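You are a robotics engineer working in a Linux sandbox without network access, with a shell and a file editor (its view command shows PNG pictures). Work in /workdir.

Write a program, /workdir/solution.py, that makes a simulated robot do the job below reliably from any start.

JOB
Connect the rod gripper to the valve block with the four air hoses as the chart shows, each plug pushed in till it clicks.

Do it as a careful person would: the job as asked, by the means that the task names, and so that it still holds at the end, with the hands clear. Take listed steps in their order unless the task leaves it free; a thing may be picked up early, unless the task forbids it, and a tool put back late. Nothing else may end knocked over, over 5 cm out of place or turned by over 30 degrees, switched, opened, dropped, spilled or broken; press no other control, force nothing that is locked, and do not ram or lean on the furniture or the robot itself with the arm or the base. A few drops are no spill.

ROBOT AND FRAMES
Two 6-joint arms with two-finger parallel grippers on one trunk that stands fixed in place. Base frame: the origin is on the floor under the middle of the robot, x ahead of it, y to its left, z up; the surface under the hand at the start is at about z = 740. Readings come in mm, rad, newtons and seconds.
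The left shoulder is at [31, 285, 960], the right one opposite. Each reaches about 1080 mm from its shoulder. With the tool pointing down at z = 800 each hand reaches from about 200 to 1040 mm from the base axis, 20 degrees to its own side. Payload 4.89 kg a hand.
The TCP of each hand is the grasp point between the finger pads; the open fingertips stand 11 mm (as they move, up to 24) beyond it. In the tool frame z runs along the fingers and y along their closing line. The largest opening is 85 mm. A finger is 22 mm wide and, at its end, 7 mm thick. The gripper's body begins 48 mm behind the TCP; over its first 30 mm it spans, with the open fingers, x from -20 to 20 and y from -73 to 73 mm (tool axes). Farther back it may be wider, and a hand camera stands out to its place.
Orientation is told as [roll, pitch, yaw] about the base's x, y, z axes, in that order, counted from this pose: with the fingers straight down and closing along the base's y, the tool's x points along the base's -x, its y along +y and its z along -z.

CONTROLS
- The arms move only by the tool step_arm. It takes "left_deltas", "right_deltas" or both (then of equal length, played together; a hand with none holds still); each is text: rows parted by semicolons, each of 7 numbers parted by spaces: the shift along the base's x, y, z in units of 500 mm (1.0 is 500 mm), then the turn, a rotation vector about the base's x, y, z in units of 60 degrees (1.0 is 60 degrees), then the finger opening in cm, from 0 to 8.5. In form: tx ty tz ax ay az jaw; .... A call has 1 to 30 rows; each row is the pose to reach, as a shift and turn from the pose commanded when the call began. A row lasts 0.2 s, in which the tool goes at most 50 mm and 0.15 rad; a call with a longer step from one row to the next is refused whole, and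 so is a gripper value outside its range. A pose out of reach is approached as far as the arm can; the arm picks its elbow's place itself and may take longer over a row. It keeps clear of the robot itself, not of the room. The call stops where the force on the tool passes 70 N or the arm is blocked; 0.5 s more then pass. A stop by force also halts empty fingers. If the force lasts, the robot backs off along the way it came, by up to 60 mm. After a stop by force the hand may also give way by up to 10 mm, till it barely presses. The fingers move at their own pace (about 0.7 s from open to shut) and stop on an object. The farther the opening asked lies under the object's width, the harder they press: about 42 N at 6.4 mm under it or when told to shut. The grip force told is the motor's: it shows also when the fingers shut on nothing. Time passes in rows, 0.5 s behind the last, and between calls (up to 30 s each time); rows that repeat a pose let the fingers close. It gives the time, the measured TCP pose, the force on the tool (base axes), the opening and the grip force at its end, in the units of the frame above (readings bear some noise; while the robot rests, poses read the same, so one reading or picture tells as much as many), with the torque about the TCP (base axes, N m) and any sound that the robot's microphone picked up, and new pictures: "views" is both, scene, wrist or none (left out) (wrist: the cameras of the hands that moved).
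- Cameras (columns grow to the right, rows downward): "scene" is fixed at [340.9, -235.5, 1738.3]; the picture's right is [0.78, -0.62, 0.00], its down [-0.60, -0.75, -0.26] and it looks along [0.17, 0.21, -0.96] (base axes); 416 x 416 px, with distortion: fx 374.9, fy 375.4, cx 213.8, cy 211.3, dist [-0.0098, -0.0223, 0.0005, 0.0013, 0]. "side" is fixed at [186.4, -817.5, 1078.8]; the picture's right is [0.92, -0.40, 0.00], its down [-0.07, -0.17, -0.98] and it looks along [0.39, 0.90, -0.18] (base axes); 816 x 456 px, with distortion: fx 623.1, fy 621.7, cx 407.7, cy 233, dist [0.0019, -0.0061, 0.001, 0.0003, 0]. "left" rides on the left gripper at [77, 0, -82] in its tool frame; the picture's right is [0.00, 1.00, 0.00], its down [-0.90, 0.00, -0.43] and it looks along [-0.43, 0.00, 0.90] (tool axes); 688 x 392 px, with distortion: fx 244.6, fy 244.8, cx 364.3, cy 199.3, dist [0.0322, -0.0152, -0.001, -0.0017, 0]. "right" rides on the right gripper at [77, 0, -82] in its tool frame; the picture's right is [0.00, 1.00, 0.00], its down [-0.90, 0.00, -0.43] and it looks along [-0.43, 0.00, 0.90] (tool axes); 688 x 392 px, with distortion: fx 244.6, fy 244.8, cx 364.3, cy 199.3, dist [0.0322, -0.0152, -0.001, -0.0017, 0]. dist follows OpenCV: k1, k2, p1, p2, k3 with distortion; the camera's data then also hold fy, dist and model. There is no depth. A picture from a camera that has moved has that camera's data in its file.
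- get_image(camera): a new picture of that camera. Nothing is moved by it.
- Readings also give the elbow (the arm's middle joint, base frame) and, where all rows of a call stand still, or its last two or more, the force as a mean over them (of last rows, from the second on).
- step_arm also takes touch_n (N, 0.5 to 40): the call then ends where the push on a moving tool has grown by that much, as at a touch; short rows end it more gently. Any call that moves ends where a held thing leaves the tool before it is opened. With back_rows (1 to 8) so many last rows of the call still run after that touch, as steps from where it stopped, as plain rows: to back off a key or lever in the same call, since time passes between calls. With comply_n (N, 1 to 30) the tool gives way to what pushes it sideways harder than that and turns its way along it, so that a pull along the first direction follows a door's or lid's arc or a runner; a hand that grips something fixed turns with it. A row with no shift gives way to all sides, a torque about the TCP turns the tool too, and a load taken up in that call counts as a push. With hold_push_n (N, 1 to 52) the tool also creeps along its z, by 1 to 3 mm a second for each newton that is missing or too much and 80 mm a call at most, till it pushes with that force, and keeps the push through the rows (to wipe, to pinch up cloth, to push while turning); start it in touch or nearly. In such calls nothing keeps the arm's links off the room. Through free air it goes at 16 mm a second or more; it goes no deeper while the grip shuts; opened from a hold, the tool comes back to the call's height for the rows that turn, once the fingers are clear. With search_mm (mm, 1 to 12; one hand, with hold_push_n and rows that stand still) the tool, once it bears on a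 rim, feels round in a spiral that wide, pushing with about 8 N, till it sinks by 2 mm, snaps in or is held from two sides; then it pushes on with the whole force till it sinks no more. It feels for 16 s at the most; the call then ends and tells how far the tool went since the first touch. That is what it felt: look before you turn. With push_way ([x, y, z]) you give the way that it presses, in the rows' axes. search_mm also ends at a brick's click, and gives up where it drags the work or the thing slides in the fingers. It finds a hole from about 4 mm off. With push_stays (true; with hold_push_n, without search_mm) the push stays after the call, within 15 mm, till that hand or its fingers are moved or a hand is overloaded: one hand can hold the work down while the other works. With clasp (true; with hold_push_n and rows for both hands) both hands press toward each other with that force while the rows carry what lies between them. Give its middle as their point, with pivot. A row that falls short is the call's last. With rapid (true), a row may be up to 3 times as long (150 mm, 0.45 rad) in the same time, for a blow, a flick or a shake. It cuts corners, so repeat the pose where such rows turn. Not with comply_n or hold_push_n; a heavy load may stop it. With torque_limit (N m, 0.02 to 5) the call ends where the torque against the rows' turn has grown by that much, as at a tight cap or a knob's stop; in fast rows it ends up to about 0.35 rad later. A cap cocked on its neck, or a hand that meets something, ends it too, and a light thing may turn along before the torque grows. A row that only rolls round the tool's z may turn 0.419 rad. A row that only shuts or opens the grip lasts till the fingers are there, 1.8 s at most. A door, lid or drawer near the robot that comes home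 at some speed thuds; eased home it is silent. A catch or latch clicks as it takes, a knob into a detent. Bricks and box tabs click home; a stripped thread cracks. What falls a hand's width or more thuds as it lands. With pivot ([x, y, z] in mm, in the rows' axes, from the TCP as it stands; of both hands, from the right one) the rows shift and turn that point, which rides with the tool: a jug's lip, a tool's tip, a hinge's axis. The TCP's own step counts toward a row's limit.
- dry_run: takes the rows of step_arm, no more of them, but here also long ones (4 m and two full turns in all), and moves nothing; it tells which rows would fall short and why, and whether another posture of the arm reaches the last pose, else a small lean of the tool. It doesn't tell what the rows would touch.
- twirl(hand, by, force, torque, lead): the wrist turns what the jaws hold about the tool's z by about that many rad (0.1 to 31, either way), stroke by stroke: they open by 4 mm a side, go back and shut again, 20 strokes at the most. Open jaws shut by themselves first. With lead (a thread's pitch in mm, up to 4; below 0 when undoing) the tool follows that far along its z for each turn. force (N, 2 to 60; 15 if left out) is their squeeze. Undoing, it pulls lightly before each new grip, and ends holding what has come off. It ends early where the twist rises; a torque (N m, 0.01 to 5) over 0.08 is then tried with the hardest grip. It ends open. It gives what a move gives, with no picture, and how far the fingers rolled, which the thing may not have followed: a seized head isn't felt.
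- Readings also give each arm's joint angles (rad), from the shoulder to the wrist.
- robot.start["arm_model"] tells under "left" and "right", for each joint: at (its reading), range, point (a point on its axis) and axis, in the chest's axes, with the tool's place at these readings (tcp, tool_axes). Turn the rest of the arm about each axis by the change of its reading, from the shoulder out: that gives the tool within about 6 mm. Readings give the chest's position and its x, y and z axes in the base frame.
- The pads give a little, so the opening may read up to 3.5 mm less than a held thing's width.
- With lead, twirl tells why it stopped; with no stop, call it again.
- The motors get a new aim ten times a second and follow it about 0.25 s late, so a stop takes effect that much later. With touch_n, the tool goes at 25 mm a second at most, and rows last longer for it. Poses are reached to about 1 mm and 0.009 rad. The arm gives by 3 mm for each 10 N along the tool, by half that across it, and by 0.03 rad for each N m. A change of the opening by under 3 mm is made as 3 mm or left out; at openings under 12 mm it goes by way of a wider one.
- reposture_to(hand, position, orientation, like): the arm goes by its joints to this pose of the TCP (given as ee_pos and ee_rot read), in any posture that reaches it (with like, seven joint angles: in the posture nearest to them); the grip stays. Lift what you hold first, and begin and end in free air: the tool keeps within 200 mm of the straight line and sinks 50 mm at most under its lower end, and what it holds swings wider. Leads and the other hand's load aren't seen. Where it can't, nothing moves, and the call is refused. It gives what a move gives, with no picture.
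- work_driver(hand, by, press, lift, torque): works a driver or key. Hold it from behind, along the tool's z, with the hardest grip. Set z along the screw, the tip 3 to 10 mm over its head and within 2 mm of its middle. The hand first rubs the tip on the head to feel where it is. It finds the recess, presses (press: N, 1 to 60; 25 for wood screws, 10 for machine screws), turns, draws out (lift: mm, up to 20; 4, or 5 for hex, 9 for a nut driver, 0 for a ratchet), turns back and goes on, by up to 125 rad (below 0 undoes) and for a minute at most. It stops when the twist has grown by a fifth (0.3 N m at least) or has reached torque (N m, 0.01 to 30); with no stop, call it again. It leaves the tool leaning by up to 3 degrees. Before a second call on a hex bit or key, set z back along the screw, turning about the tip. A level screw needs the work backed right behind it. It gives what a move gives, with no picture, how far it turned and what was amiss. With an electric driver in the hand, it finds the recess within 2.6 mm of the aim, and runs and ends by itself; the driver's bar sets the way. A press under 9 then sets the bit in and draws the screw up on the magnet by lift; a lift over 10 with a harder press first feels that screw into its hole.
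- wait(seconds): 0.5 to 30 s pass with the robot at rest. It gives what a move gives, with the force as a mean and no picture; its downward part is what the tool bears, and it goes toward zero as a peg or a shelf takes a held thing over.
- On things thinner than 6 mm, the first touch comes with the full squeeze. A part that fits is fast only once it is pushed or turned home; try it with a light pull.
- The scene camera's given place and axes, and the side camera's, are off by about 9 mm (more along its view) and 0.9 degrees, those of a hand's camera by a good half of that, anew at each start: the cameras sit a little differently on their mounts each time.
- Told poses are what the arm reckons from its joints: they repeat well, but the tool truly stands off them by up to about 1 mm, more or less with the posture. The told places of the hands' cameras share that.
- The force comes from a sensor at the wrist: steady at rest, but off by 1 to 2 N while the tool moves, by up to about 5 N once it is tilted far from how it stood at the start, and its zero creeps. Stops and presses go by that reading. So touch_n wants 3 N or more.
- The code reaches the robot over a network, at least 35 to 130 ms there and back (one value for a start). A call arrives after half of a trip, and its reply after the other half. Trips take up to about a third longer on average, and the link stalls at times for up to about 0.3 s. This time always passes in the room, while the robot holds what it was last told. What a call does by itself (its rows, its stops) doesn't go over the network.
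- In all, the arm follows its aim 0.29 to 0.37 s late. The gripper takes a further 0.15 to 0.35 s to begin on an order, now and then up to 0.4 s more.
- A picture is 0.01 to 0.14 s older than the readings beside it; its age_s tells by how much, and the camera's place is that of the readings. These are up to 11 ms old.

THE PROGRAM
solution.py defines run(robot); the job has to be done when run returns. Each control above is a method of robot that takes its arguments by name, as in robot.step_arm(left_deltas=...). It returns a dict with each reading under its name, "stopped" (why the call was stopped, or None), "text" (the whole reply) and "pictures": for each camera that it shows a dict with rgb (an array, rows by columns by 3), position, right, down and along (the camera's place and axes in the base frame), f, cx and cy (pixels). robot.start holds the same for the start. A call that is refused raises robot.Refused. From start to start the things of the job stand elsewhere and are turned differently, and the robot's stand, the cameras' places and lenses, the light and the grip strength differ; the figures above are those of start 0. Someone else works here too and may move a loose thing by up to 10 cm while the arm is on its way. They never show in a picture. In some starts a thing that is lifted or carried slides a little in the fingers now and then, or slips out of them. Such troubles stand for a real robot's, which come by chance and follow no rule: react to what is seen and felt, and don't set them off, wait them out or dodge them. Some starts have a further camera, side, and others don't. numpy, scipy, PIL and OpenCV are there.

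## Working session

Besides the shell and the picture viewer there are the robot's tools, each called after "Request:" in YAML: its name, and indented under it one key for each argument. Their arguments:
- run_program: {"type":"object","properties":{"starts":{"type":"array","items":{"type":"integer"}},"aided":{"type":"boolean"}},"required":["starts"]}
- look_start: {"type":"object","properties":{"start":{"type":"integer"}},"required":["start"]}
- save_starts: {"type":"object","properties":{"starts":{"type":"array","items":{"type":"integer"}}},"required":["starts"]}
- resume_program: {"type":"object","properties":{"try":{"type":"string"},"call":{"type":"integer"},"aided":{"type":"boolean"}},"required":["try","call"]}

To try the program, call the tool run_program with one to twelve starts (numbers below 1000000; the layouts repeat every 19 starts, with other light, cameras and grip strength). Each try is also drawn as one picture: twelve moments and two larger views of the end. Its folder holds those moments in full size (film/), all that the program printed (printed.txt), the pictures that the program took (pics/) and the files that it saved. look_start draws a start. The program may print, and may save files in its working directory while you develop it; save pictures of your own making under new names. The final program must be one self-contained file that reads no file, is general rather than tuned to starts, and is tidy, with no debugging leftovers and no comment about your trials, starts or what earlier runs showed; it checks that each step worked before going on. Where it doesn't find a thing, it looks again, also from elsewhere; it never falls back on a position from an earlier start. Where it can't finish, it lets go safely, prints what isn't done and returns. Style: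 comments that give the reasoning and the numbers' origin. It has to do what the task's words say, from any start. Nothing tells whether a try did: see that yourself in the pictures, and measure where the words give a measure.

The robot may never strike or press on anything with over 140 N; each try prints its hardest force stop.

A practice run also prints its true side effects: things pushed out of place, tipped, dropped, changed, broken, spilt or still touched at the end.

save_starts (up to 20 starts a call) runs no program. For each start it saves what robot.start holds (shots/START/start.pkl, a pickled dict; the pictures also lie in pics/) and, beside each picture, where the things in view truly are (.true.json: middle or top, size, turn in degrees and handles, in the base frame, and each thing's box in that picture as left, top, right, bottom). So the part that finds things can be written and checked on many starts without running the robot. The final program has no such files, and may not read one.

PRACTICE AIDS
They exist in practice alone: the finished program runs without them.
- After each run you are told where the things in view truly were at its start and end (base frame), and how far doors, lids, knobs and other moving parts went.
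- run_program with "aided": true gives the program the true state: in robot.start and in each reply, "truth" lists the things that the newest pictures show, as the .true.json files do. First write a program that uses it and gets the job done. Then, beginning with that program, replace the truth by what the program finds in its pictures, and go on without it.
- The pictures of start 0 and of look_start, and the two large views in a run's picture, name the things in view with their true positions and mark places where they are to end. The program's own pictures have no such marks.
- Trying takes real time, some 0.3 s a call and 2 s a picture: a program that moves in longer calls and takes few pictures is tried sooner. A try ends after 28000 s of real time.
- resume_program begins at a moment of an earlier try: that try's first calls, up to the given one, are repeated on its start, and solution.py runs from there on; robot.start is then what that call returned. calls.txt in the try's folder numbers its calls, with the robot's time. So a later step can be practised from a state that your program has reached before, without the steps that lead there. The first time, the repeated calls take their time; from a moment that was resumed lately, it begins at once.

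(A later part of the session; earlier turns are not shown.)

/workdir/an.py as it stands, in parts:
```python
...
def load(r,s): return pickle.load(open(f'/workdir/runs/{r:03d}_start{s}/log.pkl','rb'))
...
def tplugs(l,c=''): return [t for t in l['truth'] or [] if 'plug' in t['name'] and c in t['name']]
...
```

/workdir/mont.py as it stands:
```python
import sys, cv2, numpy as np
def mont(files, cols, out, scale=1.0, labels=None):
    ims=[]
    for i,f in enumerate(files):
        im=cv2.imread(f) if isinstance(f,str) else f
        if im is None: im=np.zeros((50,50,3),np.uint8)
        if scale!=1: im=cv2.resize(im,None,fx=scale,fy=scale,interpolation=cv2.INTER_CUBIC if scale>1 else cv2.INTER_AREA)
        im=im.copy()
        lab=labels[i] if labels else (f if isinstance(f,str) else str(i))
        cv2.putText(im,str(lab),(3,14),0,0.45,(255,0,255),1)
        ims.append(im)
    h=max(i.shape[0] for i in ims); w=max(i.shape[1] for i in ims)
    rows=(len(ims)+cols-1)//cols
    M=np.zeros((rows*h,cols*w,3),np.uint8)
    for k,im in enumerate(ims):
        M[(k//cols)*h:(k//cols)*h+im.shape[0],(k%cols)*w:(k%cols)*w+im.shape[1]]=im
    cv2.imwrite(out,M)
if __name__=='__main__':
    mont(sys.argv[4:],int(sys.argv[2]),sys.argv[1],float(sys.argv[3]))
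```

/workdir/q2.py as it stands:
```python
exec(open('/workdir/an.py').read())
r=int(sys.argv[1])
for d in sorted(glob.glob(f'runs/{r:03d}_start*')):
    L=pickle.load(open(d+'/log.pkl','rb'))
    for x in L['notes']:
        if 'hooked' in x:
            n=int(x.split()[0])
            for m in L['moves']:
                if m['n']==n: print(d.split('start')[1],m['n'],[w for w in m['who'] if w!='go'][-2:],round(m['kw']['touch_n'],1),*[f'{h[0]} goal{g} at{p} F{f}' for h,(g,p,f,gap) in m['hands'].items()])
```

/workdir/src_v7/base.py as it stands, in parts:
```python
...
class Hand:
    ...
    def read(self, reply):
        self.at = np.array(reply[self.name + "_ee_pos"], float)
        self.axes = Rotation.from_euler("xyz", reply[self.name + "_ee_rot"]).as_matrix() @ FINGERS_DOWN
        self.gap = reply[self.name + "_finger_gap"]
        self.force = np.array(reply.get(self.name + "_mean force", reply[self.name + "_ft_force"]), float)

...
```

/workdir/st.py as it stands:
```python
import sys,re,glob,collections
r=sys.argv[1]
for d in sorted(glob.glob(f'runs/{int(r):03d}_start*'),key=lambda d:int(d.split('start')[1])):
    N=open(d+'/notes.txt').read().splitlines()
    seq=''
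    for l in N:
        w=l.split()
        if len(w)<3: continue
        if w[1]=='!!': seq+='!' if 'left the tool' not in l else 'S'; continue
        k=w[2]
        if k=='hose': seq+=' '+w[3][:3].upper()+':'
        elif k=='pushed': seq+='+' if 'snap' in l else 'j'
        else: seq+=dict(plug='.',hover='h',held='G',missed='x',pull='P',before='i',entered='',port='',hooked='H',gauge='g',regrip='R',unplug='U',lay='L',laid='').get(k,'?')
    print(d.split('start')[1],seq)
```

```bash
cd /workdir; cp -r src src_v8; python3 st.py 24; python3 q2.py 24; grep "red\|pushed\|!!" runs/024_start111/notes.txt | grep -v "hover\| plug \|hose\|before" | cut -c1-120 | tail -22
cat > q11.py <<'EOF'
exec(open('/workdir/an.py').read())
L=load(24,111); last=None
for l in L['views']:
    t=[t for t in tplugs(l,'red') if abs(t['centre'][1]+169)<4 and t['centre'][2]>780]
    if t and t[0]['centre']!=last: last=t[0]['centre']; print(l['n'],l['who'][-2:],t[0])
EOF
python3 q11.py | cut -c1-200; ls runs/024_start111
```

```text
95  RED:.hG.hGgi+gij+ YEL:.hG.hGgi+gi+ BLU:.hGL.hGgi+gi+ BLA:...PL BLA:.h..hG.L.hGgi+gi+
98  RED:.hGL.hGgi+gi+ BLA:.hG.hGgi+gi+ YEL:.hG.hGgi+gij+ BLU:...PL BLU:.hG.hGgi+gi+
99  BLU:.hG.hGgi+gi+ YEL:.hG.hGgi+gij+ RED:...PL RED:.hx..hG.hGgi+gij+ BLA:..hG.hGgi+gij+
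100  RED:.hG.hGgij+gi+ YEL:.hG.hGgij+gi+ BLA:.hGL.hGgi+gi+ BLU:...PL BLU:.hG.hGgi+gi+
101  BLU:.hG.hGgi+gi+ RED:.hGL.hGgi+gi+ BLA:.hG.hGgi+gij+ YEL:..hGL.hGgi+gij+
104  BLA:.hG.hGgij+gi+ YEL:.hG.hGgij+gi+ RED:.hGL.hGgij+gi+ BLU:...PL BLU:.hG.hGgij+gi+
107  BLU:.hG.hGgij+gij+ RED:.hGL.hGgi+gij+ BLA:.hG.hGgi+gi+ YEL:.hG.hGgi+gij+
108  BLU:.hG.hGgij+gi+ RED:.hGL.hGgij+gi+ BLA:.hG.hGgi+gi+ YEL:.hG.L.hGgi+gi+
109  BLU:..hG.L.hGgi+gij+ RED:.hGL.hGgi+gi+ BLA:.hG.hGgij+gi+ YEL:.hG.hGgij+gi+
110  RED:.hGL.hGgi+gij+ BLU:.hGL.hGgi+gi+ YEL:..hGL.hGgi+gi+ BLA:..hG.hGgi+gi+
111  BLU:.hG.hGgij+gij+ BLA:.hG.hGgi+gi+ RED:..hGL.hGgi+gij+ YEL:...PL YEL:.hGHLHH YEL:.hGL.L.hGgigij+gi+
112  RED:.hG.hGgi+gi+ BLU:.hGL.hGgij+gi+ YEL:.hG.hGgi+gi+ BLA:.hG.L.hGgij+gi+
111 236 ['give_way', 'carry'] 6.5 l goal[485.9 -32.5 832. ] at[ 486.3 -102.7  832.7] F[-0.4 -1.5 -2.3]
111 238 ['hoist', 'carry'] 9.4 l goal[ 486.  -142.7 1112. ] at[ 486.2 -143.   868.3] F[ 1.3 -0.8 -7.7]
111 240 ['lay_down', 'carry'] 6.5 l goal[ 393.3 -165.3  832. ] at[ 422.7 -158.1  833.4] F[ 1.8  0.3 -1.9]
67 t82 pushed 0.36 [-0.7, 2.2] 12.35 [-19.3, 0.6, -0.1] snap
106 t145 entered 5.75 [-4.4, 2.5, 1.2]
107 t147 pushed -0.21 [0.9, 1.4] 12.40 [-12.4, -1.0, -0.1] snap
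120 t161 entered 5.83 [-5.7, 0.7, 2.0]
121 t163 pushed -2.03 [0.3, 1.7] 12.41 [-15.6, -0.8, 1.0] snap
141 t194 lay red right -1 0 13.76 (421.0 -172.3 22 s0.00)
150 t233 laid red (421.0 -172.3 22 s0.00) [4.0, 2.0, 0.0] [74.0, 201.0, 67.0]
164 t262 gauge red right tiperr[0.6 -1.2] pitch 0 0.00 [-0.4, -15.4] [0.3, 0.1, 0.3]
168 t266 entered 5.71 [-4.6, 1.4, 1.6]
169 t268 pushed -1.28 [0.5, 1.6] 12.32 [-16.1, -0.1, 1.0] snap
176 t277 gauge red left tiperr[-0.2 -0.3] pitch 0 0.00 [0.4, -13.4] [0.3, 0.4, -0.8]
180 t281 entered 4.31 [-8.3, 2.2, 0.3]
181 t283 pushed -0.25 [0.8, 1.1] 9.12 [-19.6, 0.8, 2.8] 
182 t284 pushed -0.25 [1.0, 2.1] 13.05 [-23.7, 0.1, 0.5] snap
298 t557 entered 0.52 [-16.4, -0.5, 5.4]
305 t563 entered 3.33 [-8.5, -1.3, 2.9]
306 t565 pushed -2.04 [-0.4, 4.0] 8.09 [-18.5, -0.2, 0.9] 
307 t567 pushed -2.04 [-0.5, 4.3] 12.07 [-17.7, -0.7, 1.0] snap
320 t581 entered 5.09 [-4.4, -1.1, -0.1]
321 t583 pushed -0.20 [-0.4, 1.0] 11.78 [-12.2, 0.8, 0.8] snap
327 t590 port red left True 0.98 -0.02 -0.35
328 t590 port red right True 0.97 -1.62 -0.18
164 ['push_home', 'gauge'] {'name': 'red hose plug', 'centre': [540.0, -170.0, 785.0], 'size': [14.0, 14.0, 42.0], 'yaw': -90.0, 'tilt': 90, 'foot_top_z': [778.0, 792.0]}
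167 ['insert', 'note'] {'name': 'red hose plug', 'centre': [541.0, -170.0, 787.0], 'size': [14.0, 14.0, 42.0], 'yaw': -90.0, 'tilt': 89, 'foot_top_z': [779.0, 794.0]}
176 ['push_home', 'gauge'] {'name': 'red hose plug', 'centre': [557.0, -169.0, 786.0], 'size': [14.0, 14.0, 42.0], 'yaw': -91.0, 'tilt': 89, 'foot_top_z': [779.0, 793.0]}
247 ['overview', 'ground'] {'name': 'red hose plug', 'centre': [555.0, -169.0, 786.0], 'size': [14.0, 14.0, 42.0], 'yaw': -91.0, 'tilt': 89, 'foot_top_z': [778.0, 794.0]}
254 ['grasp', 'ground'] {'name': 'red hose plug', 'centre': [555.0, -169.0, 785.0], 'size': [14.0, 14.0, 42.0], 'yaw': -90.0, 'tilt': 93, 'foot_top_z': [776.0, 794.0]}
258 ['take', 'note'] {'name': 'red hose plug', 'centre': [555.0, -169.0, 784.0], 'size': [14.0, 14.0, 42.0], 'yaw': -91.0, 'tilt': 96, 'foot_top_z': [775.0, 794.0]}
271 ['map_over', 'ground'] {'name': 'red hose plug', 'centre': [555.0, -169.0, 786.0], 'size': [14.0, 14.0, 42.0], 'yaw': -91.0, 'tilt': 90, 'foot_top_z': [779.0, 793.0]}
calls.txt
film
film.png
log.pkl
notes.txt
pics
printed.txt
solution.py
```

View /workdir/runs/024_start111/film.png

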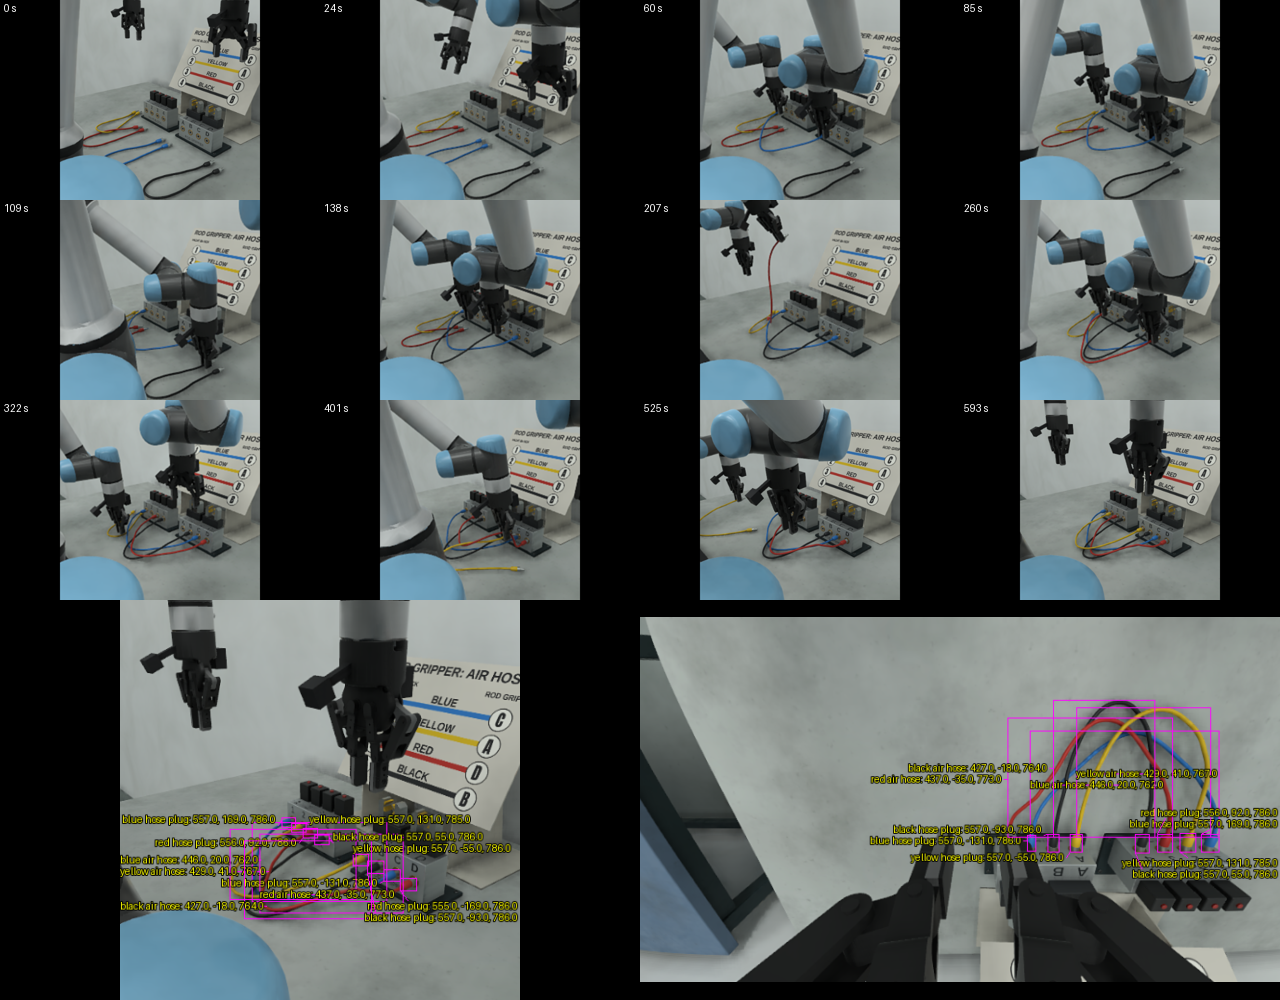

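```bash
cd /workdir && ls && wc -l src/*.py && cat build.sh && cat src/work.py
```

```text
__pycache__
an.py
ba0.pkl
ba0.py
build.sh
bx.sh
cal.pkl
cross.pkl
cv.py
face.pkl
fing.py
g1.py
g2.pkl
g2.py
inh.pkl
inh.py
inh2.py
inh3.py
inh4.py
inh5.py
inh6.py
inh7.py
lay.py
lib0.py
lm.py
mont.py
off.py
ov.py
pics
pl.py
q1.py
q10.py
q11.py
q2.py
q3.py
q4.py
q5.py
q6.py
q7.py
q8.py
q9.py
rect0.py
runs
seq.py
shots
solution.py
src
src_v1
src_v2
src_v3
src_v4
src_v5
src_v6
src_v7
src_v8
st.py
start0
strips.pkl
t1.py
t2.py
t3.py
t4.py
t5.py
t6.py
t7.py
t8.py
tr.py
v
  273 src/base.py
   90 src/calib.py
   75 src/chart.py
   66 src/dev.py
   47 src/exp1.py
   64 src/exp2.py
   16 src/exp3.py
   28 src/exp4.py
   36 src/exp5.py
   52 src/exp6.py
   50 src/held.py
  241 src/hoses.py
   40 src/shapes.py
  731 src/work.py
 1809 total
#!/bin/sh
cd /workdir; cat src/base.py src/calib.py src/hoses.py src/chart.py src/shapes.py src/held.py src/work.py > solution.py
if [ "$1" = dev ]; then cat src/dev.py >> solution.py
else python3 - <<'PY'
import re
s=open('solution.py').read()
s=s.replace("\n    def note(self, *args):\n        pass\n","")
s=re.sub(r"(?m)^ *self\.note\(.*\n","",s)
open('solution.py','w').write(s)
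PY
fi
python3 -m py_compile solution.py


# --------------------------------------------------------------------- the job
HIGH = TABLE + 190      # TCP height that clears the blocks' tops (152) with the fingertips
CARRY = TABLE + 92      # TCP height that takes the fingertips over seated plugs (52)
SEATED = 12.5           # the tip's depth in a port when it is home
ROUNDS = 20             # goes at a hose before giving up; four do if nothing is in the way
STIFFNESS = 2.9         # N for each mm that the arm is held back


def cost_of(option):
    return option[0]


def camera_over(hand, point, yaw, tilt):
    """The hand's pose at travelling height with its camera right above `point`."""
    axes = tool_axes(yaw, tilt)
    return np.array([*(point - axes @ hand.camera[0])[:2], HIGH]), axes


def legs_meet(plugs):
    return len(plugs) == 2 and distance.cdist(*(plug.hose[:30, :2] for plug in plugs)).min() < STRIDE


def tangled(plugs):
    """Whether an examined hose lies under another or across itself. Lifted by both ends it would drag
    the other along, or carry its own second plug on its back."""
    return any(plug.covers for plug in plugs) or legs_meet(plugs)


def leftmost(plugs):
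    """Of a hose's two examined plugs the one whose leg lies on the left; 170 behind them the legs run side by side.
    Where the legs meet, a trace may have changed over, so the plugs' own axes tell."""
    k = min(len(plugs[0].hose) - 1, len(plugs[1].hose) - 1, int(170 / STRIDE))
    one, two = (np.append(plug.point(-170), plug.yaw) if legs_meet(plugs) else plug.hose[k] for plug in plugs)
    return plugs[int(np.cross(heading(one[3]) + heading(two[3]), one[:3] - two[:3])[2] < 0)]


def lay_path(yaw, side, short):
    """The hand's poses that lay a hanging hose down as an open U, with its far plug at the origin; and that plug.
    A hose keeps its bend, so the leg that was its left (`side` 1) or right one has to be that again.
    It is held `short` behind its plug's grip."""
    # As (ahead, outward, height, tilt): the hose hangs 475 long and 70 behind the hand. Its far plug
    # touches down, is tipped over by a pull back, and stays within 15 mm while the hand opens the U.
    steps = np.array([(90, 24, 555, 35), (90, 24, 470, 35), (-36, 52, 350, 20), (-50, 104, 180, 7), (59, 201, 92, 7)], float)
    if short:
        steps[:, 1:3] *= 1 - short / 520
        steps[3:, 0] -= [short / 2, short]
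        # The shorter length hangs less straight.
        steps[:, :2] -= [40, 35]
    frame = Plug([0, 0, TABLE], yaw)
    return ([(frame.point(ahead, side * outward) + height * UP, tool_axes(yaw, tilt))
             for ahead, outward, height, tilt in steps], Plug([0, 0, LYING], yaw - side * 42))


class Job:
    def __init__(self, robot):
        self.arms = Arms(robot)
        self.blocks = {}        # hand: the block on its side
        self.labels = []        # the marks over each block's ports
        self.middle = None      # a Block midway between the two
        self.ports = {}         # colour: {hand: port index}
        self.seated = set()     # (colour, hand)
        self.missed = []        # places where the fingers came down in vain
        self.maps = []          # since the last overview
        self.laid = {colour: [] for colour in COLOURS}      # where hoses were laid out
        self.goes = dict.fromkeys(COLOURS, 0)

    # ------------------------------------------------------------- getting about
    def go(self, hand, at, axes=None, **options):
        return self.arms.move({hand: (at, axes)}, **options)

    def rise(self, hand, height):
        if hand.aim[0][2] < height - 5:
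            self.go(hand, [*hand.aim[0][:2], height], step=12 if hand.holding else 45)

    def carry(self, goals):
        """Move hands that hold plugs; whether they got there. A carried hose may hook a seated one, whose
        plugs come out at 12 N, while free carrying takes 3 N at most: so go by feel, and slacken such a pull."""
        if not self.seated:
            return not self.arms.move(goals, step=18)
        begun = {hand: hand.aim[0] for hand in goals}
        # Tilting the hand shifts the sensor's zero, by up to 7 N for each radian.
        tilting = max(np.linalg.norm((axes - hand.aim[1])[:, 2]) for hand, (_, axes) in goals.items())
        if not self.arms.move(goals, step=10, touch_n=6 + 7 * tilting):
            return True
        self.note("hooked")
        self.arms.move({hand: (hand.at + (at - hand.at) * 40 / max(np.linalg.norm(at - hand.at), 40), None)
                        for hand, at in begun.items()}, step=10)
        return False

    def draw_back(self, hand):
        """Take a held plug to where it passes in front of the blocks and the seated plugs; whether it got there."""
        self.rise(hand, CARRY)
        excess = self.middle.local(hand.aim[0])[0] + 70
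        return excess < 10 or self.carry({hand: (hand.aim[0] - excess * heading(self.middle.yaw), hand.aim[1])})

    def give_way(self, hand, at, axes, spare=0):
        """Take `hand` to its own side, so that the other hand can take this pose; whether it is out of the way.
        A nearly shut hand is 110 wide; its camera stands out by 105 and is 70 wide. 20 more keep them apart."""
        gap = max(55, hand.side * (axes @ [105, 0, -100])[1] + 35) + (75 if hand.holding else 170)
        upright = tool_axes(self.middle.yaw, GRIP_TILT)
        if hand.side * (hand.aim[0][1] - at[1]) > gap + 105 * abs(hand.aim[1][1, 0]):
            return True
        if not hand.holding:
            self.rise(hand, HIGH)
        elif not self.draw_back(hand):
            return False
        place = hand.aim[0].copy()
        place[0] = min(place[0], self.middle.centre[0] - 60)
        place[1] = hand.side * max(hand.side * place[1], hand.side * at[1] + gap + 5 + spare)
        return self.carry({hand: (place, upright)}) if hand.holding else not self.go(hand, place, upright)

    def travel(self, hand, at, axes, spare=0):
        """Take an empty hand to a pose in free air, over everything on the way; whether it got there."""
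        if not self.give_way(self.arms.other(hand), at, axes, spare):
            return False
        self.rise(hand, HIGH)
        if at[2] < HIGH and self.go(hand, [*at[:2], HIGH], axes):
            return False
        return not self.go(hand, at, axes, rest=2)

    def obstacles(self):
        """The blocks, the plugs seated in them, and the chart."""
        boxes = [solid for block in self.blocks.values() for solid in block_solids(block)]
        boxes.append(self.middle.point(*CHART_BOX.T))
        for colour, hand in self.seated:
            boxes.append(self.port(colour, hand).point(*box([-31, 0], [-7, 7], [-7, 7]).T))
        return boxes

    def port(self, colour, hand):
        """The frame of that hose's port on that hand's side."""
        block = self.blocks[hand]
        return Block(block.port(self.ports[colour][hand]), block.yaw)

    def can_take(self, hand, at, axes, gap):
        return not touches(self.obstacles(), at, axes, gap) and hand.reaches(at, axes)

    # ------------------------------------------------------------------ looking
    def find_the_blocks(self):
        arms = self.arms
        first = {hand: View(arms.robot.start["pictures"][hand.name], (hand.at, hand.axes), hand.camera)
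                 for hand in arms.hands}
        # Places about the middle of the arms' reach from which the whole table shows.
        for x, shift in ((400, 0), (430, 110), (430, -110), (330, 50), (520, -50)):
            arms.move({hand: ([x, shift + hand.side * 200, 1010], tool_axes(0, 30)) for hand in arms.hands}, rest=2)
            views = {hand: arms.look(hand) for hand in arms.hands}
            found = []
            for hand, view in views.items():
                hand.camera = roughly_mounted(hand.camera, [first[hand], view], hand.gap)
                view.mount(hand.camera)
                found += find_blocks(view)
            found = [block for score, block in sorted(found, key=lambda entry: -entry[0]) if score > 0.09]
            found = found[:1] + [b for b in found if np.linalg.norm(b.centre - found[0].centre) > 150][:1]
            if len(found) == 2 and self.measure(sorted(found, key=lambda b: -b.centre[1]), views):
                return
        raise Trouble("the two blocks were not found")

    def measure(self, blocks, survey):
        """Each hand measures the block on its side, and its own camera with it."""
        arms = self.arms
        views = {hand: [survey[hand]] for hand in arms.hands}
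        for inward, out, up, yaw, tilt in ((-110, 20, 120, 0, 35), (-60, 50, 70, -15, 35),
                                           (-75, 10, 60, 0, 20), (-130, 10, 75, 0, 30)):
            arms.move({hand: (block.point(inward, hand.side * out, up), tool_axes(block.yaw + hand.side * yaw, tilt))
                       for hand, block in zip(arms.hands, blocks)}, rest=2)
            for hand in arms.hands:
                views[hand].append(arms.look(hand))
        fits = [calibrate(hand.camera, views[hand], block, hand.gap) for hand, block in zip(arms.hands, blocks)]
        if None in fits:
            return False
        for hand, (camera, block) in zip(arms.hands, fits):
            hand.camera, self.blocks[hand] = camera, block
        left, right = self.blocks.values()
        self.middle = Block((left.centre + right.centre) / 2, (left.yaw + right.yaw) / 2)
        self.labels = [port_labels(views[hand][1:], self.blocks[hand]) for hand in arms.hands]
        return all(labels is not None for labels in self.labels)

    def read_chart(self):
        """Look at the chart from below the fingers, till two views read alike."""
        arms = self.arms
        readings = []
        for inward, left, up, tilt in ((-10, 0, 345, 44), (-40, 80, 330, 50), (-40, -80, 330, 50), (10, 0, 310, 55)):
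            arms.move({hand: (self.middle.point(inward, left + hand.side * 125, up), tool_axes(self.middle.yaw, tilt))
                       for hand in arms.hands}, rest=2)
            for hand in arms.hands:
                marks = chart_marks(arms.look(hand), self.middle)
                reading = None if marks is None else match_marks(marks, self.labels)
                if reading and reading in readings:
                    self.ports = {colour: dict(zip(arms.hands, ports)) for colour, ports in reading.items()}
                    return
                readings.append(reading)
        raise Trouble("the chart could not be read")

    def ground(self, hand, centre, half):
        """A map from a new picture, with everything of known shape marked as hiding the table."""
        other = self.arms.other(hand)
        solids = gripper_solids(hand.at, hand.axes, hand.gap)[:4] + gripper_solids(other.at, other.axes, other.gap)
        solids += [h.from_tool(box([-35, 20], [-9, 9], [8, 35])) for h in self.arms.hands if h.holding]
        self.maps.append(Map(self.arms.look(hand), self.middle.point(*TABLE_TOP.T), solids + self.obstacles(), centre, half))
        return self.maps[-1]

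    def room(self, colour):
        """A function that tells how far places are from all but that hose, by the newest maps that show them."""
        near, right = self.middle.point(*TABLE_TOP[0])[:2].round()
        grid = np.stack(np.broadcast_arrays(near + np.arange(480)[:, None], right + np.arange(1290), LYING), -1)
        taken = np.ones(grid.shape[:2], np.float32)
        for ground in self.maps:
            others = ground.taken([other for other in COLOURS if other != colour])
            taken = np.where(ground.value(ground.hidden, grid, 1) < 0.5, ground.value(others, grid), taken)
        room = clearance(taken)
        return lambda points: pick(room, (points - grid[0, 0])[..., 1::-1], 0)

    def overview(self, inward=-80, left=0, spread=160):
        """The loose plugs by colour, examined as both hands see them from high up."""
        arms = self.arms
        self.maps = self.maps[-2:]
        for hand in arms.hands:
            self.rise(hand, HIGH)
            hand.jaw = 85
        arms.move({hand: (self.middle.point(inward, left + hand.side * spread, 195), tool_axes(self.middle.yaw, -20))
                   for hand in arms.hands}, rest=2)
        found = {colour: [] for colour in self.ports if self.loose(colour)}
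        for hand in arms.hands:
            ground = self.ground(hand, hand.at, 420)
            for colour in found:
                for plug in ground.plugs[colour]:
                    # Of two sightings the one from more nearly above is the truer.
                    plug.score -= 2e-4 * np.linalg.norm((plug.centre - ground.eye)[:2])
                    found[colour].append(examine(ground, colour, plug))
        return {colour: distinct(plugs)[:self.loose(colour)] for colour, plugs in found.items()}

    def all_clear(self, colour, plugs):
        return len(plugs) == self.loose(colour) and plugs[-1].score > CLEAR_FIT - 0.04

    def search(self, colour, seen):
        """The loose plugs of a hose, looked for from further places till they show clearly."""
        for place in ((-10, 0, 300), (-170, 0, 130), (-60, -130, 130), (-60, 130, 130)):
            if self.all_clear(colour, seen):
                break
            seen = distinct(seen + self.overview(*place)[colour])[:self.loose(colour)]
        return seen

    def map_over(self, hand, spot, wide):
        """The map from above a spot on a hose, by this hand if it can get there; or None.
        A `wide` one is from farther back, between open fingers."""
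        # Leaning back shows the most of the hose, and leaning forward reaches farthest.
        for looking, tilt, back in ((hand, -12, 35 + 70 * wide), (hand, 8, 70 + 70 * wide),
                                    (self.arms.other(hand), -12, 35 + 70 * wide), (hand, -12, -30)):
< truncated lines 347-548 >
...(x, 545, 620), hand.side * max(hand.side * y, -220), top],
                 tool_axes(self.middle.yaw, 35 if short else 70))
        return all(hand.holding and self.carry({hand: pose}) for pose in lift + [above])

    def lay_out(self, hand, colour, side, short=0):
        """Hoist the held hose and lay it on open table, with the held end still in the hand; its far plug, or None."""
        cost, poses, far = self.plan_lay(hand, colour, side, short)
        self.laid[colour].append(far.centre * [1, 1, 0])
        self.note("lay", colour, hand.name, side, short, cost, far)
        inmost = min([hand.aim[0]] + [at for at, _ in poses], key=lambda at: hand.side * at[1])
        # 70 more than for a hand, since the hose swings out.
        swing = inmost - [0, hand.side * 70, 0]
        if not (self.give_way(self.arms.other(hand), swing, FINGERS_DOWN) and self.hoist(hand, short)):
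            return None
        for k, pose in enumerate(poses):
            if hand.holding:
                self.go(hand, *pose, step=16, rest=0 if k else 5)
        self.note("laid", colour, far)
        return far if hand.holding else None

    def open_up(self, colour, ends):
        """Pinch a hose neither of whose plugs can be grasped, and lay it out in the open."""
        for hand, plug in ends:
            seen = self.look_down(hand, colour, plug, wide=True)
            hold = seen and self.best_hold(colour, *seen)
            if hold:
                short, puller, at, axes, puller.jaw = hold
                self.note("pull", colour, puller.name, seen[1], round((short - 9.5) / STRIDE), puller.jaw, np.zeros(3))
                self.missed.append(at)
                if self.travel(puller, at + 30 * UP, axes) and self.pinch(puller, at, axes, 6):
                    if self.lay_out(puller, colour, hand.side, short):
                        self.set_down(puller)
                    elif puller.holding:
                        self.lay_down(puller, colour)
                    self.let_go(puller)
                    return

    def lay_down(self, hand, colour):
        """Put the held plug on open table close by, still in the fingers."""
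        self.draw_back(hand)
        room, spots, plug = self.room(colour), self.spots(), Plug([0, 0, LYING], self.middle.yaw)
        at, axes = grip_pose(sleeve_of(plug))
        way = (at + spots - hand.aim[0])[:, :2]
        cost = (8 * np.maximum(30 - room(plug.point([15, -5, -25])[:, None] + spots).min(0), 0)
                + 2 * np.maximum(15 - room(plug.point([-45, -65, -85])[:, None] + spots).min(0), 0)
                + 0.6 * np.linalg.norm(way, axis=1) + 0.4 * abs(way[:, 1])
                + 10 * self.astray(plug.centre + spots) + 20 * np.maximum(hand.overreach(at + spots, axes) + 5, 0))
        at = [*(at + spots[cost.argmin()])[:2], CARRY]
        if self.give_way(self.arms.other(hand), at, axes):
            self.carry({hand: (at, axes)})
        self.set_down(hand)

    def regrip(self, hand, colour):
        """Let the held plug lie straight on the table, and grip it anew before it can roll away."""
        self.lay_down(hand, colour)
        if hand.holding:
            # The hose was pushed back on the way here, and slides the freed plug 4 forward.
            sleeve = hand.from_tool(hand.tip) + (4 - PLUG_HALF - GRIP_BACK) * heading(self.middle.yaw)
            hand.jaw = 22
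            self.note("regrip")
            self.go(hand, hand.at + 2 * UP, rest=3)
            self.take(hand, Plug(sleeve, self.middle.yaw))

    def set_down(self, hand):
        # By feel, since a hose that is pressed onto the table keeps the kink.
        self.go(hand, [*hand.aim[0][:2], TABLE + TIP_DROP + 1], step=3, touch_n=4)

    # --------------------------------------------------------------- plugging in
    def port_pose(self, hand, colour, offset, lean=0.0):
        """The hand's pose with the held plug's tip at `offset` (inward, left, up) from its port."""
        port = self.port(colour, hand)
        axes = tool_axes(port.yaw, GRIP_TILT + lean)
        return port.point(*offset) - axes @ hand.tip, axes

    def gauge(self, hand, colour):
        """Hold the plug just before its port and see how it lies in the pads, where it may have slid.
        Returns its pitch; None if it can't be put in like that."""
        port, up = self.port(colour, hand), 0.0
        for _ in range(3):
            self.go(hand, *self.port_pose(hand, colour, (-5, 0, up)), step=6, rest=2)
            view = self.arms.look(hand)
            edges = held_edges(view, port)
            # The nipple has to end within the hole, whose own rim is at -4.
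            if edges is None or edges[0] < -2.6:
                up += -4.5 if edges is None else 4.5
                continue
            ahead, _, pitch = lie = held_lie(view, port, edges)
            hand.tip = held_points(*lie)[0]
            self.note("gauge", colour, hand, up, np.array(edges), lie)
            # A plug goes in up to a pitch of 5. The hand can lean back by 4.5 before it meets
            # the valves, and forward by 20 before the pads meet the block.
            return pitch if -22 < pitch < 9.5 and abs(ahead) < 4.5 else None
        self.note("gauge", colour, hand, up, None)
        return None

    def insert(self, hand, colour, up, lean):
        """Push the held plug into its port; whether it clicked."""
        port, aside = self.port(colour, hand), np.array([0.0, up])
        def push(depth, aside, **options):
            self.go(hand, *self.port_pose(hand, colour, (depth, *aside), lean), **options)
            return port.local(hand.from_tool(hand.tip))[0]
        push(-4, aside, step=3, rest=2)
        self.note("before", colour, hand)
        zero, clicks = hand.force, self.arms.heard.count("snap")
        # Held back at the rim, this push ends at 20 N, which doesn't shift the plug in the pads.
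        depth = push(7, aside, step=2, rest=2)
        self.note("entered", depth, hand.force - zero)
        for _ in range(3):
            # Deeper than 17 the pads meet the block.
            if not (hand.holding and 2.5 < depth < 17) or self.arms.heard.count("snap") > clicks:
                break
            # Yield to what presses from the side. The catch takes about 20 N, and the plug slides
            # in the pads from 30 N on. The push bends the hand down by nearly 1 mm.
            aside += np.clip(port.local(port.centre + hand.force - zero)[1:] / STIFFNESS, -2.5, 2.5)
            depth = push(depth + 34 / STIFFNESS, aside + [0, 0.8], step=2, rest=2)
            self.note("pushed", lean, aside, depth, hand.force - zero, "snap" * (self.arms.heard.count("snap") > clicks))
        if self.arms.heard.count("snap") == clicks:
            push(-8, aside, step=4)
            return False
        self.seated.add((colour, hand))
        self.go(hand, hand.at, step=3)
        self.let_go(hand, back=10)
        return True

    def push_home(self, hand, colour, anyway):
        """Up to three tries at the port; whether the plug clicked. `anyway` also tries one that seems to lie badly."""
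        self.go(hand, *self.port_pose(hand, colour, (-20, 0, 8)), step=15)
        # The port's funnel takes a tip that is 3 mm off; each new try is aimed a little differently.
        for up, nod in ((1, -1), (3, 2), (-1.5, -3)):
            pitch = self.gauge(hand, colour) if hand.holding else None
            if not hand.holding or (pitch is None and not anyway):
                break
            if self.insert(hand, colour, up, max(nod - (pitch or 0), -4.5)):
                return True
        self.go(hand, *self.port_pose(hand, colour, (-20, 0, 8)), step=6)
        return False

    def plug_in(self, hand, colour):
        """Put the held plug into its port, with new grips if need be, or else back on the table."""
        for last in (False, False, True):
            if not (hand.holding and self.bring(hand, colour)) or self.push_home(hand, colour, anyway=last):
                break
            if hand.holding and not last:
                self.regrip(hand, colour)
        if hand.holding:
            self.lay_down(hand, colour)
            self.let_go(hand)

    def unplug(self, hand, colour, depth):
        """Draw out a plug that stands so deep in its port; whether the hand then holds it."""
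        hand.tip, hand.jaw = held_points()[0], 24
        at, axes = self.port_pose(hand, colour, (depth, 0, 0))
        self.note("unplug", colour, hand.name)
        if (self.travel(hand, at + 25 * UP, axes) and not self.go(hand, at, step=3, touch_n=8)
                and self.shut(hand, at, axes, 2 * PLUG_RADIUS)):
            self.seated.discard((colour, hand))
            self.go(hand, *self.port_pose(hand, colour, (-15, 0, 0)), step=3)
        return hand.holding

    def bring(self, hand, colour):
        """Carry the held plug to its port, with the other hand's beside it; whether it got there."""
        other = self.arms.other(hand)
        at, axes = self.port_pose(hand, colour, (-40, 0, 28))
        if not other.holding:
            return self.draw_back(hand) and self.give_way(other, at, axes) and self.carry({hand: (at, axes)})
        beside = self.port_pose(other, colour, (-40, 0, 28))[0]
        beside[1] = at[1] + other.side * max(other.side * (beside[1] - at[1]), 135)
        return self.draw_back(hand) and self.draw_back(other) and self.carry({hand: (at, axes), other: (beside, axes)})

    def share_out(self, colour, plugs):
        """Which hand takes which plug, the farther hand first: it then gives way toward the middle."""
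        hands = [hand for hand in self.arms.hands if (colour, hand) not in self.seated]
        if len(plugs) == 1:
            return [(max(hands, key=lambda hand: hand.side * self.middle.local(plugs[0].centre)[1]), plugs[0])]
        ends = zip(hands, plugs if leftmost(plugs) is plugs[0] else plugs[::-1])
        return sorted(ends, key=lambda end: end[0].side * self.middle.local(end[1].centre)[1])

    def hoisting(self, colour, hand, plug):
        """How much trouble it promises to hoist a hose by this end."""
        return self.plan_lay(hand, colour, hand.side)[0] + 200 * (not self.takeable(hand, plug))

    def get_hold(self, colour, plugs):
        """Take both ends of a hose that lies free, or else the one that is best for hoisting it."""
        ends = self.share_out(colour, plugs) if plugs else []
        fast = [hand for hand in self.arms.hands if (colour, hand) in self.seated]
        if fast:
            # Where the loose end keeps failing, the hose is drawn out by its seated one.
            if not (ends and not tangled(plugs) and self.goes[colour] % 3 and self.fetch(ends[0][0], colour, ends[0][1])):
                self.unplug(fast[0], colour, SEATED)
            return
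        if tangled(plugs):
            ends.sort(key=lambda end: self.hoisting(colour, *end))
        # The first end comes up again, in case it has slipped out or come free meanwhile.
        for hand, plug in ends + ends[:1]:
            if self.fetch(hand, colour, plug) and tangled(plugs):
                break
        if not self.holders():
            self.open_up(colour, ends if self.goes[colour] % 2 else ends[::-1])

    def holders(self):
        return [hand for hand in self.arms.hands if hand.holding]

    def connect(self, colour):
        """Put a hose that is held into its ports. Both ends are in hand before the first goes in,
        since a hose that is fast at one end springs with the other toward the block."""
        for _ in range(3):
            holders = self.holders()
            if 0 < len(holders) < self.loose(colour):
                far = self.lay_out(holders[0], colour, holders[0].side)
                if far is None:
                    break
                self.fetch(self.arms.other(holders[0]), colour, far)
            # The hoisted end goes first, as it may need a new grip.
            for hand in sorted(self.holders(), key=lambda hand: hand not in holders):
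                if len(self.holders()) == self.loose(colour):
                    self.plug_in(hand, colour)
        for hand in self.holders():
            self.lay_down(hand, colour)
            self.let_go(hand)

    def loose(self, colour):
        return sum((colour, hand) not in self.seated for hand in self.arms.hands)

    def delay(self, colour, plugs):
        """The lower, the sooner a hose's turn: a half-done one first, then those in front of the ports,
        before seated ones hang over them, but none before a loose one that lies on it."""
        delay = 90 * self.goes[colour] - 400 * (self.loose(colour) == 1)
        if not self.all_clear(colour, plugs):
            return delay + 450
        ends = self.share_out(colour, plugs)
        if len(ends) == 2 and (tangled(plugs) or not all(self.takeable(*end) for end in ends)):
            delay += min(250, *(self.hoisting(colour, *end) for end in ends))
        under = any(self.loose(other) == 2 for plug in plugs for other, _ in plug.covers)
        return delay + 300 * under + abs(np.mean([self.middle.local(plug.centre)[1] for plug in plugs]))

    def work(self):
        self.find_the_blocks()
        self.read_chart()
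        for _ in range(ROUNDS):
            found = self.overview()
            delays = {colour: self.delay(colour, plugs) for colour, plugs in found.items()}
            colour = min(delays, key=delays.get)
            plugs = self.search(colour, found[colour])
            self.note("hose", colour, *plugs, tangled(plugs), {c[:3]: round(d) for c, d in delays.items()})
            doubtful = not self.all_clear(colour, plugs)
            self.goes[colour] += 1
            self.get_hold(colour, plugs)
            self.connect(colour)
            # A plug that comes out of its port pops, and one that isn't on the table may stick in it.
            if doubtful or "pop" in self.arms.heard or not self.undone():
                self.check_ports()
            if not self.undone():
                return

    def undone(self):
        return [f"the {colour} hose at the {name}" for colour in COLOURS
                for hand, name in zip(self.arms.hands, ("left block", "right block")) if (colour, hand) not in self.seated]

    def stand_clear(self):
        """Put down what is still held, and take the hands up and back."""
        for hand in self.arms.hands:
            if hand.holding:
                self.set_down(hand)
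                self.let_go(hand)
            self.rise(hand, HIGH)
        if self.middle:
            self.arms.move({hand: (self.middle.point(-170, hand.side * 220, 240), tool_axes(self.middle.yaw, 0))
                            for hand in self.arms.hands})

    def note(self, *args):
        pass


def run(robot):
    job = Job(robot)
    try:
        job.work()
    except (Trouble, robot.Refused) as trouble:
        print("Stopped:", trouble)
    job.stand_clear()
    print("Not connected: " + ", ".join(job.undone()) if job.undone() else "All four hoses are connected.")
```

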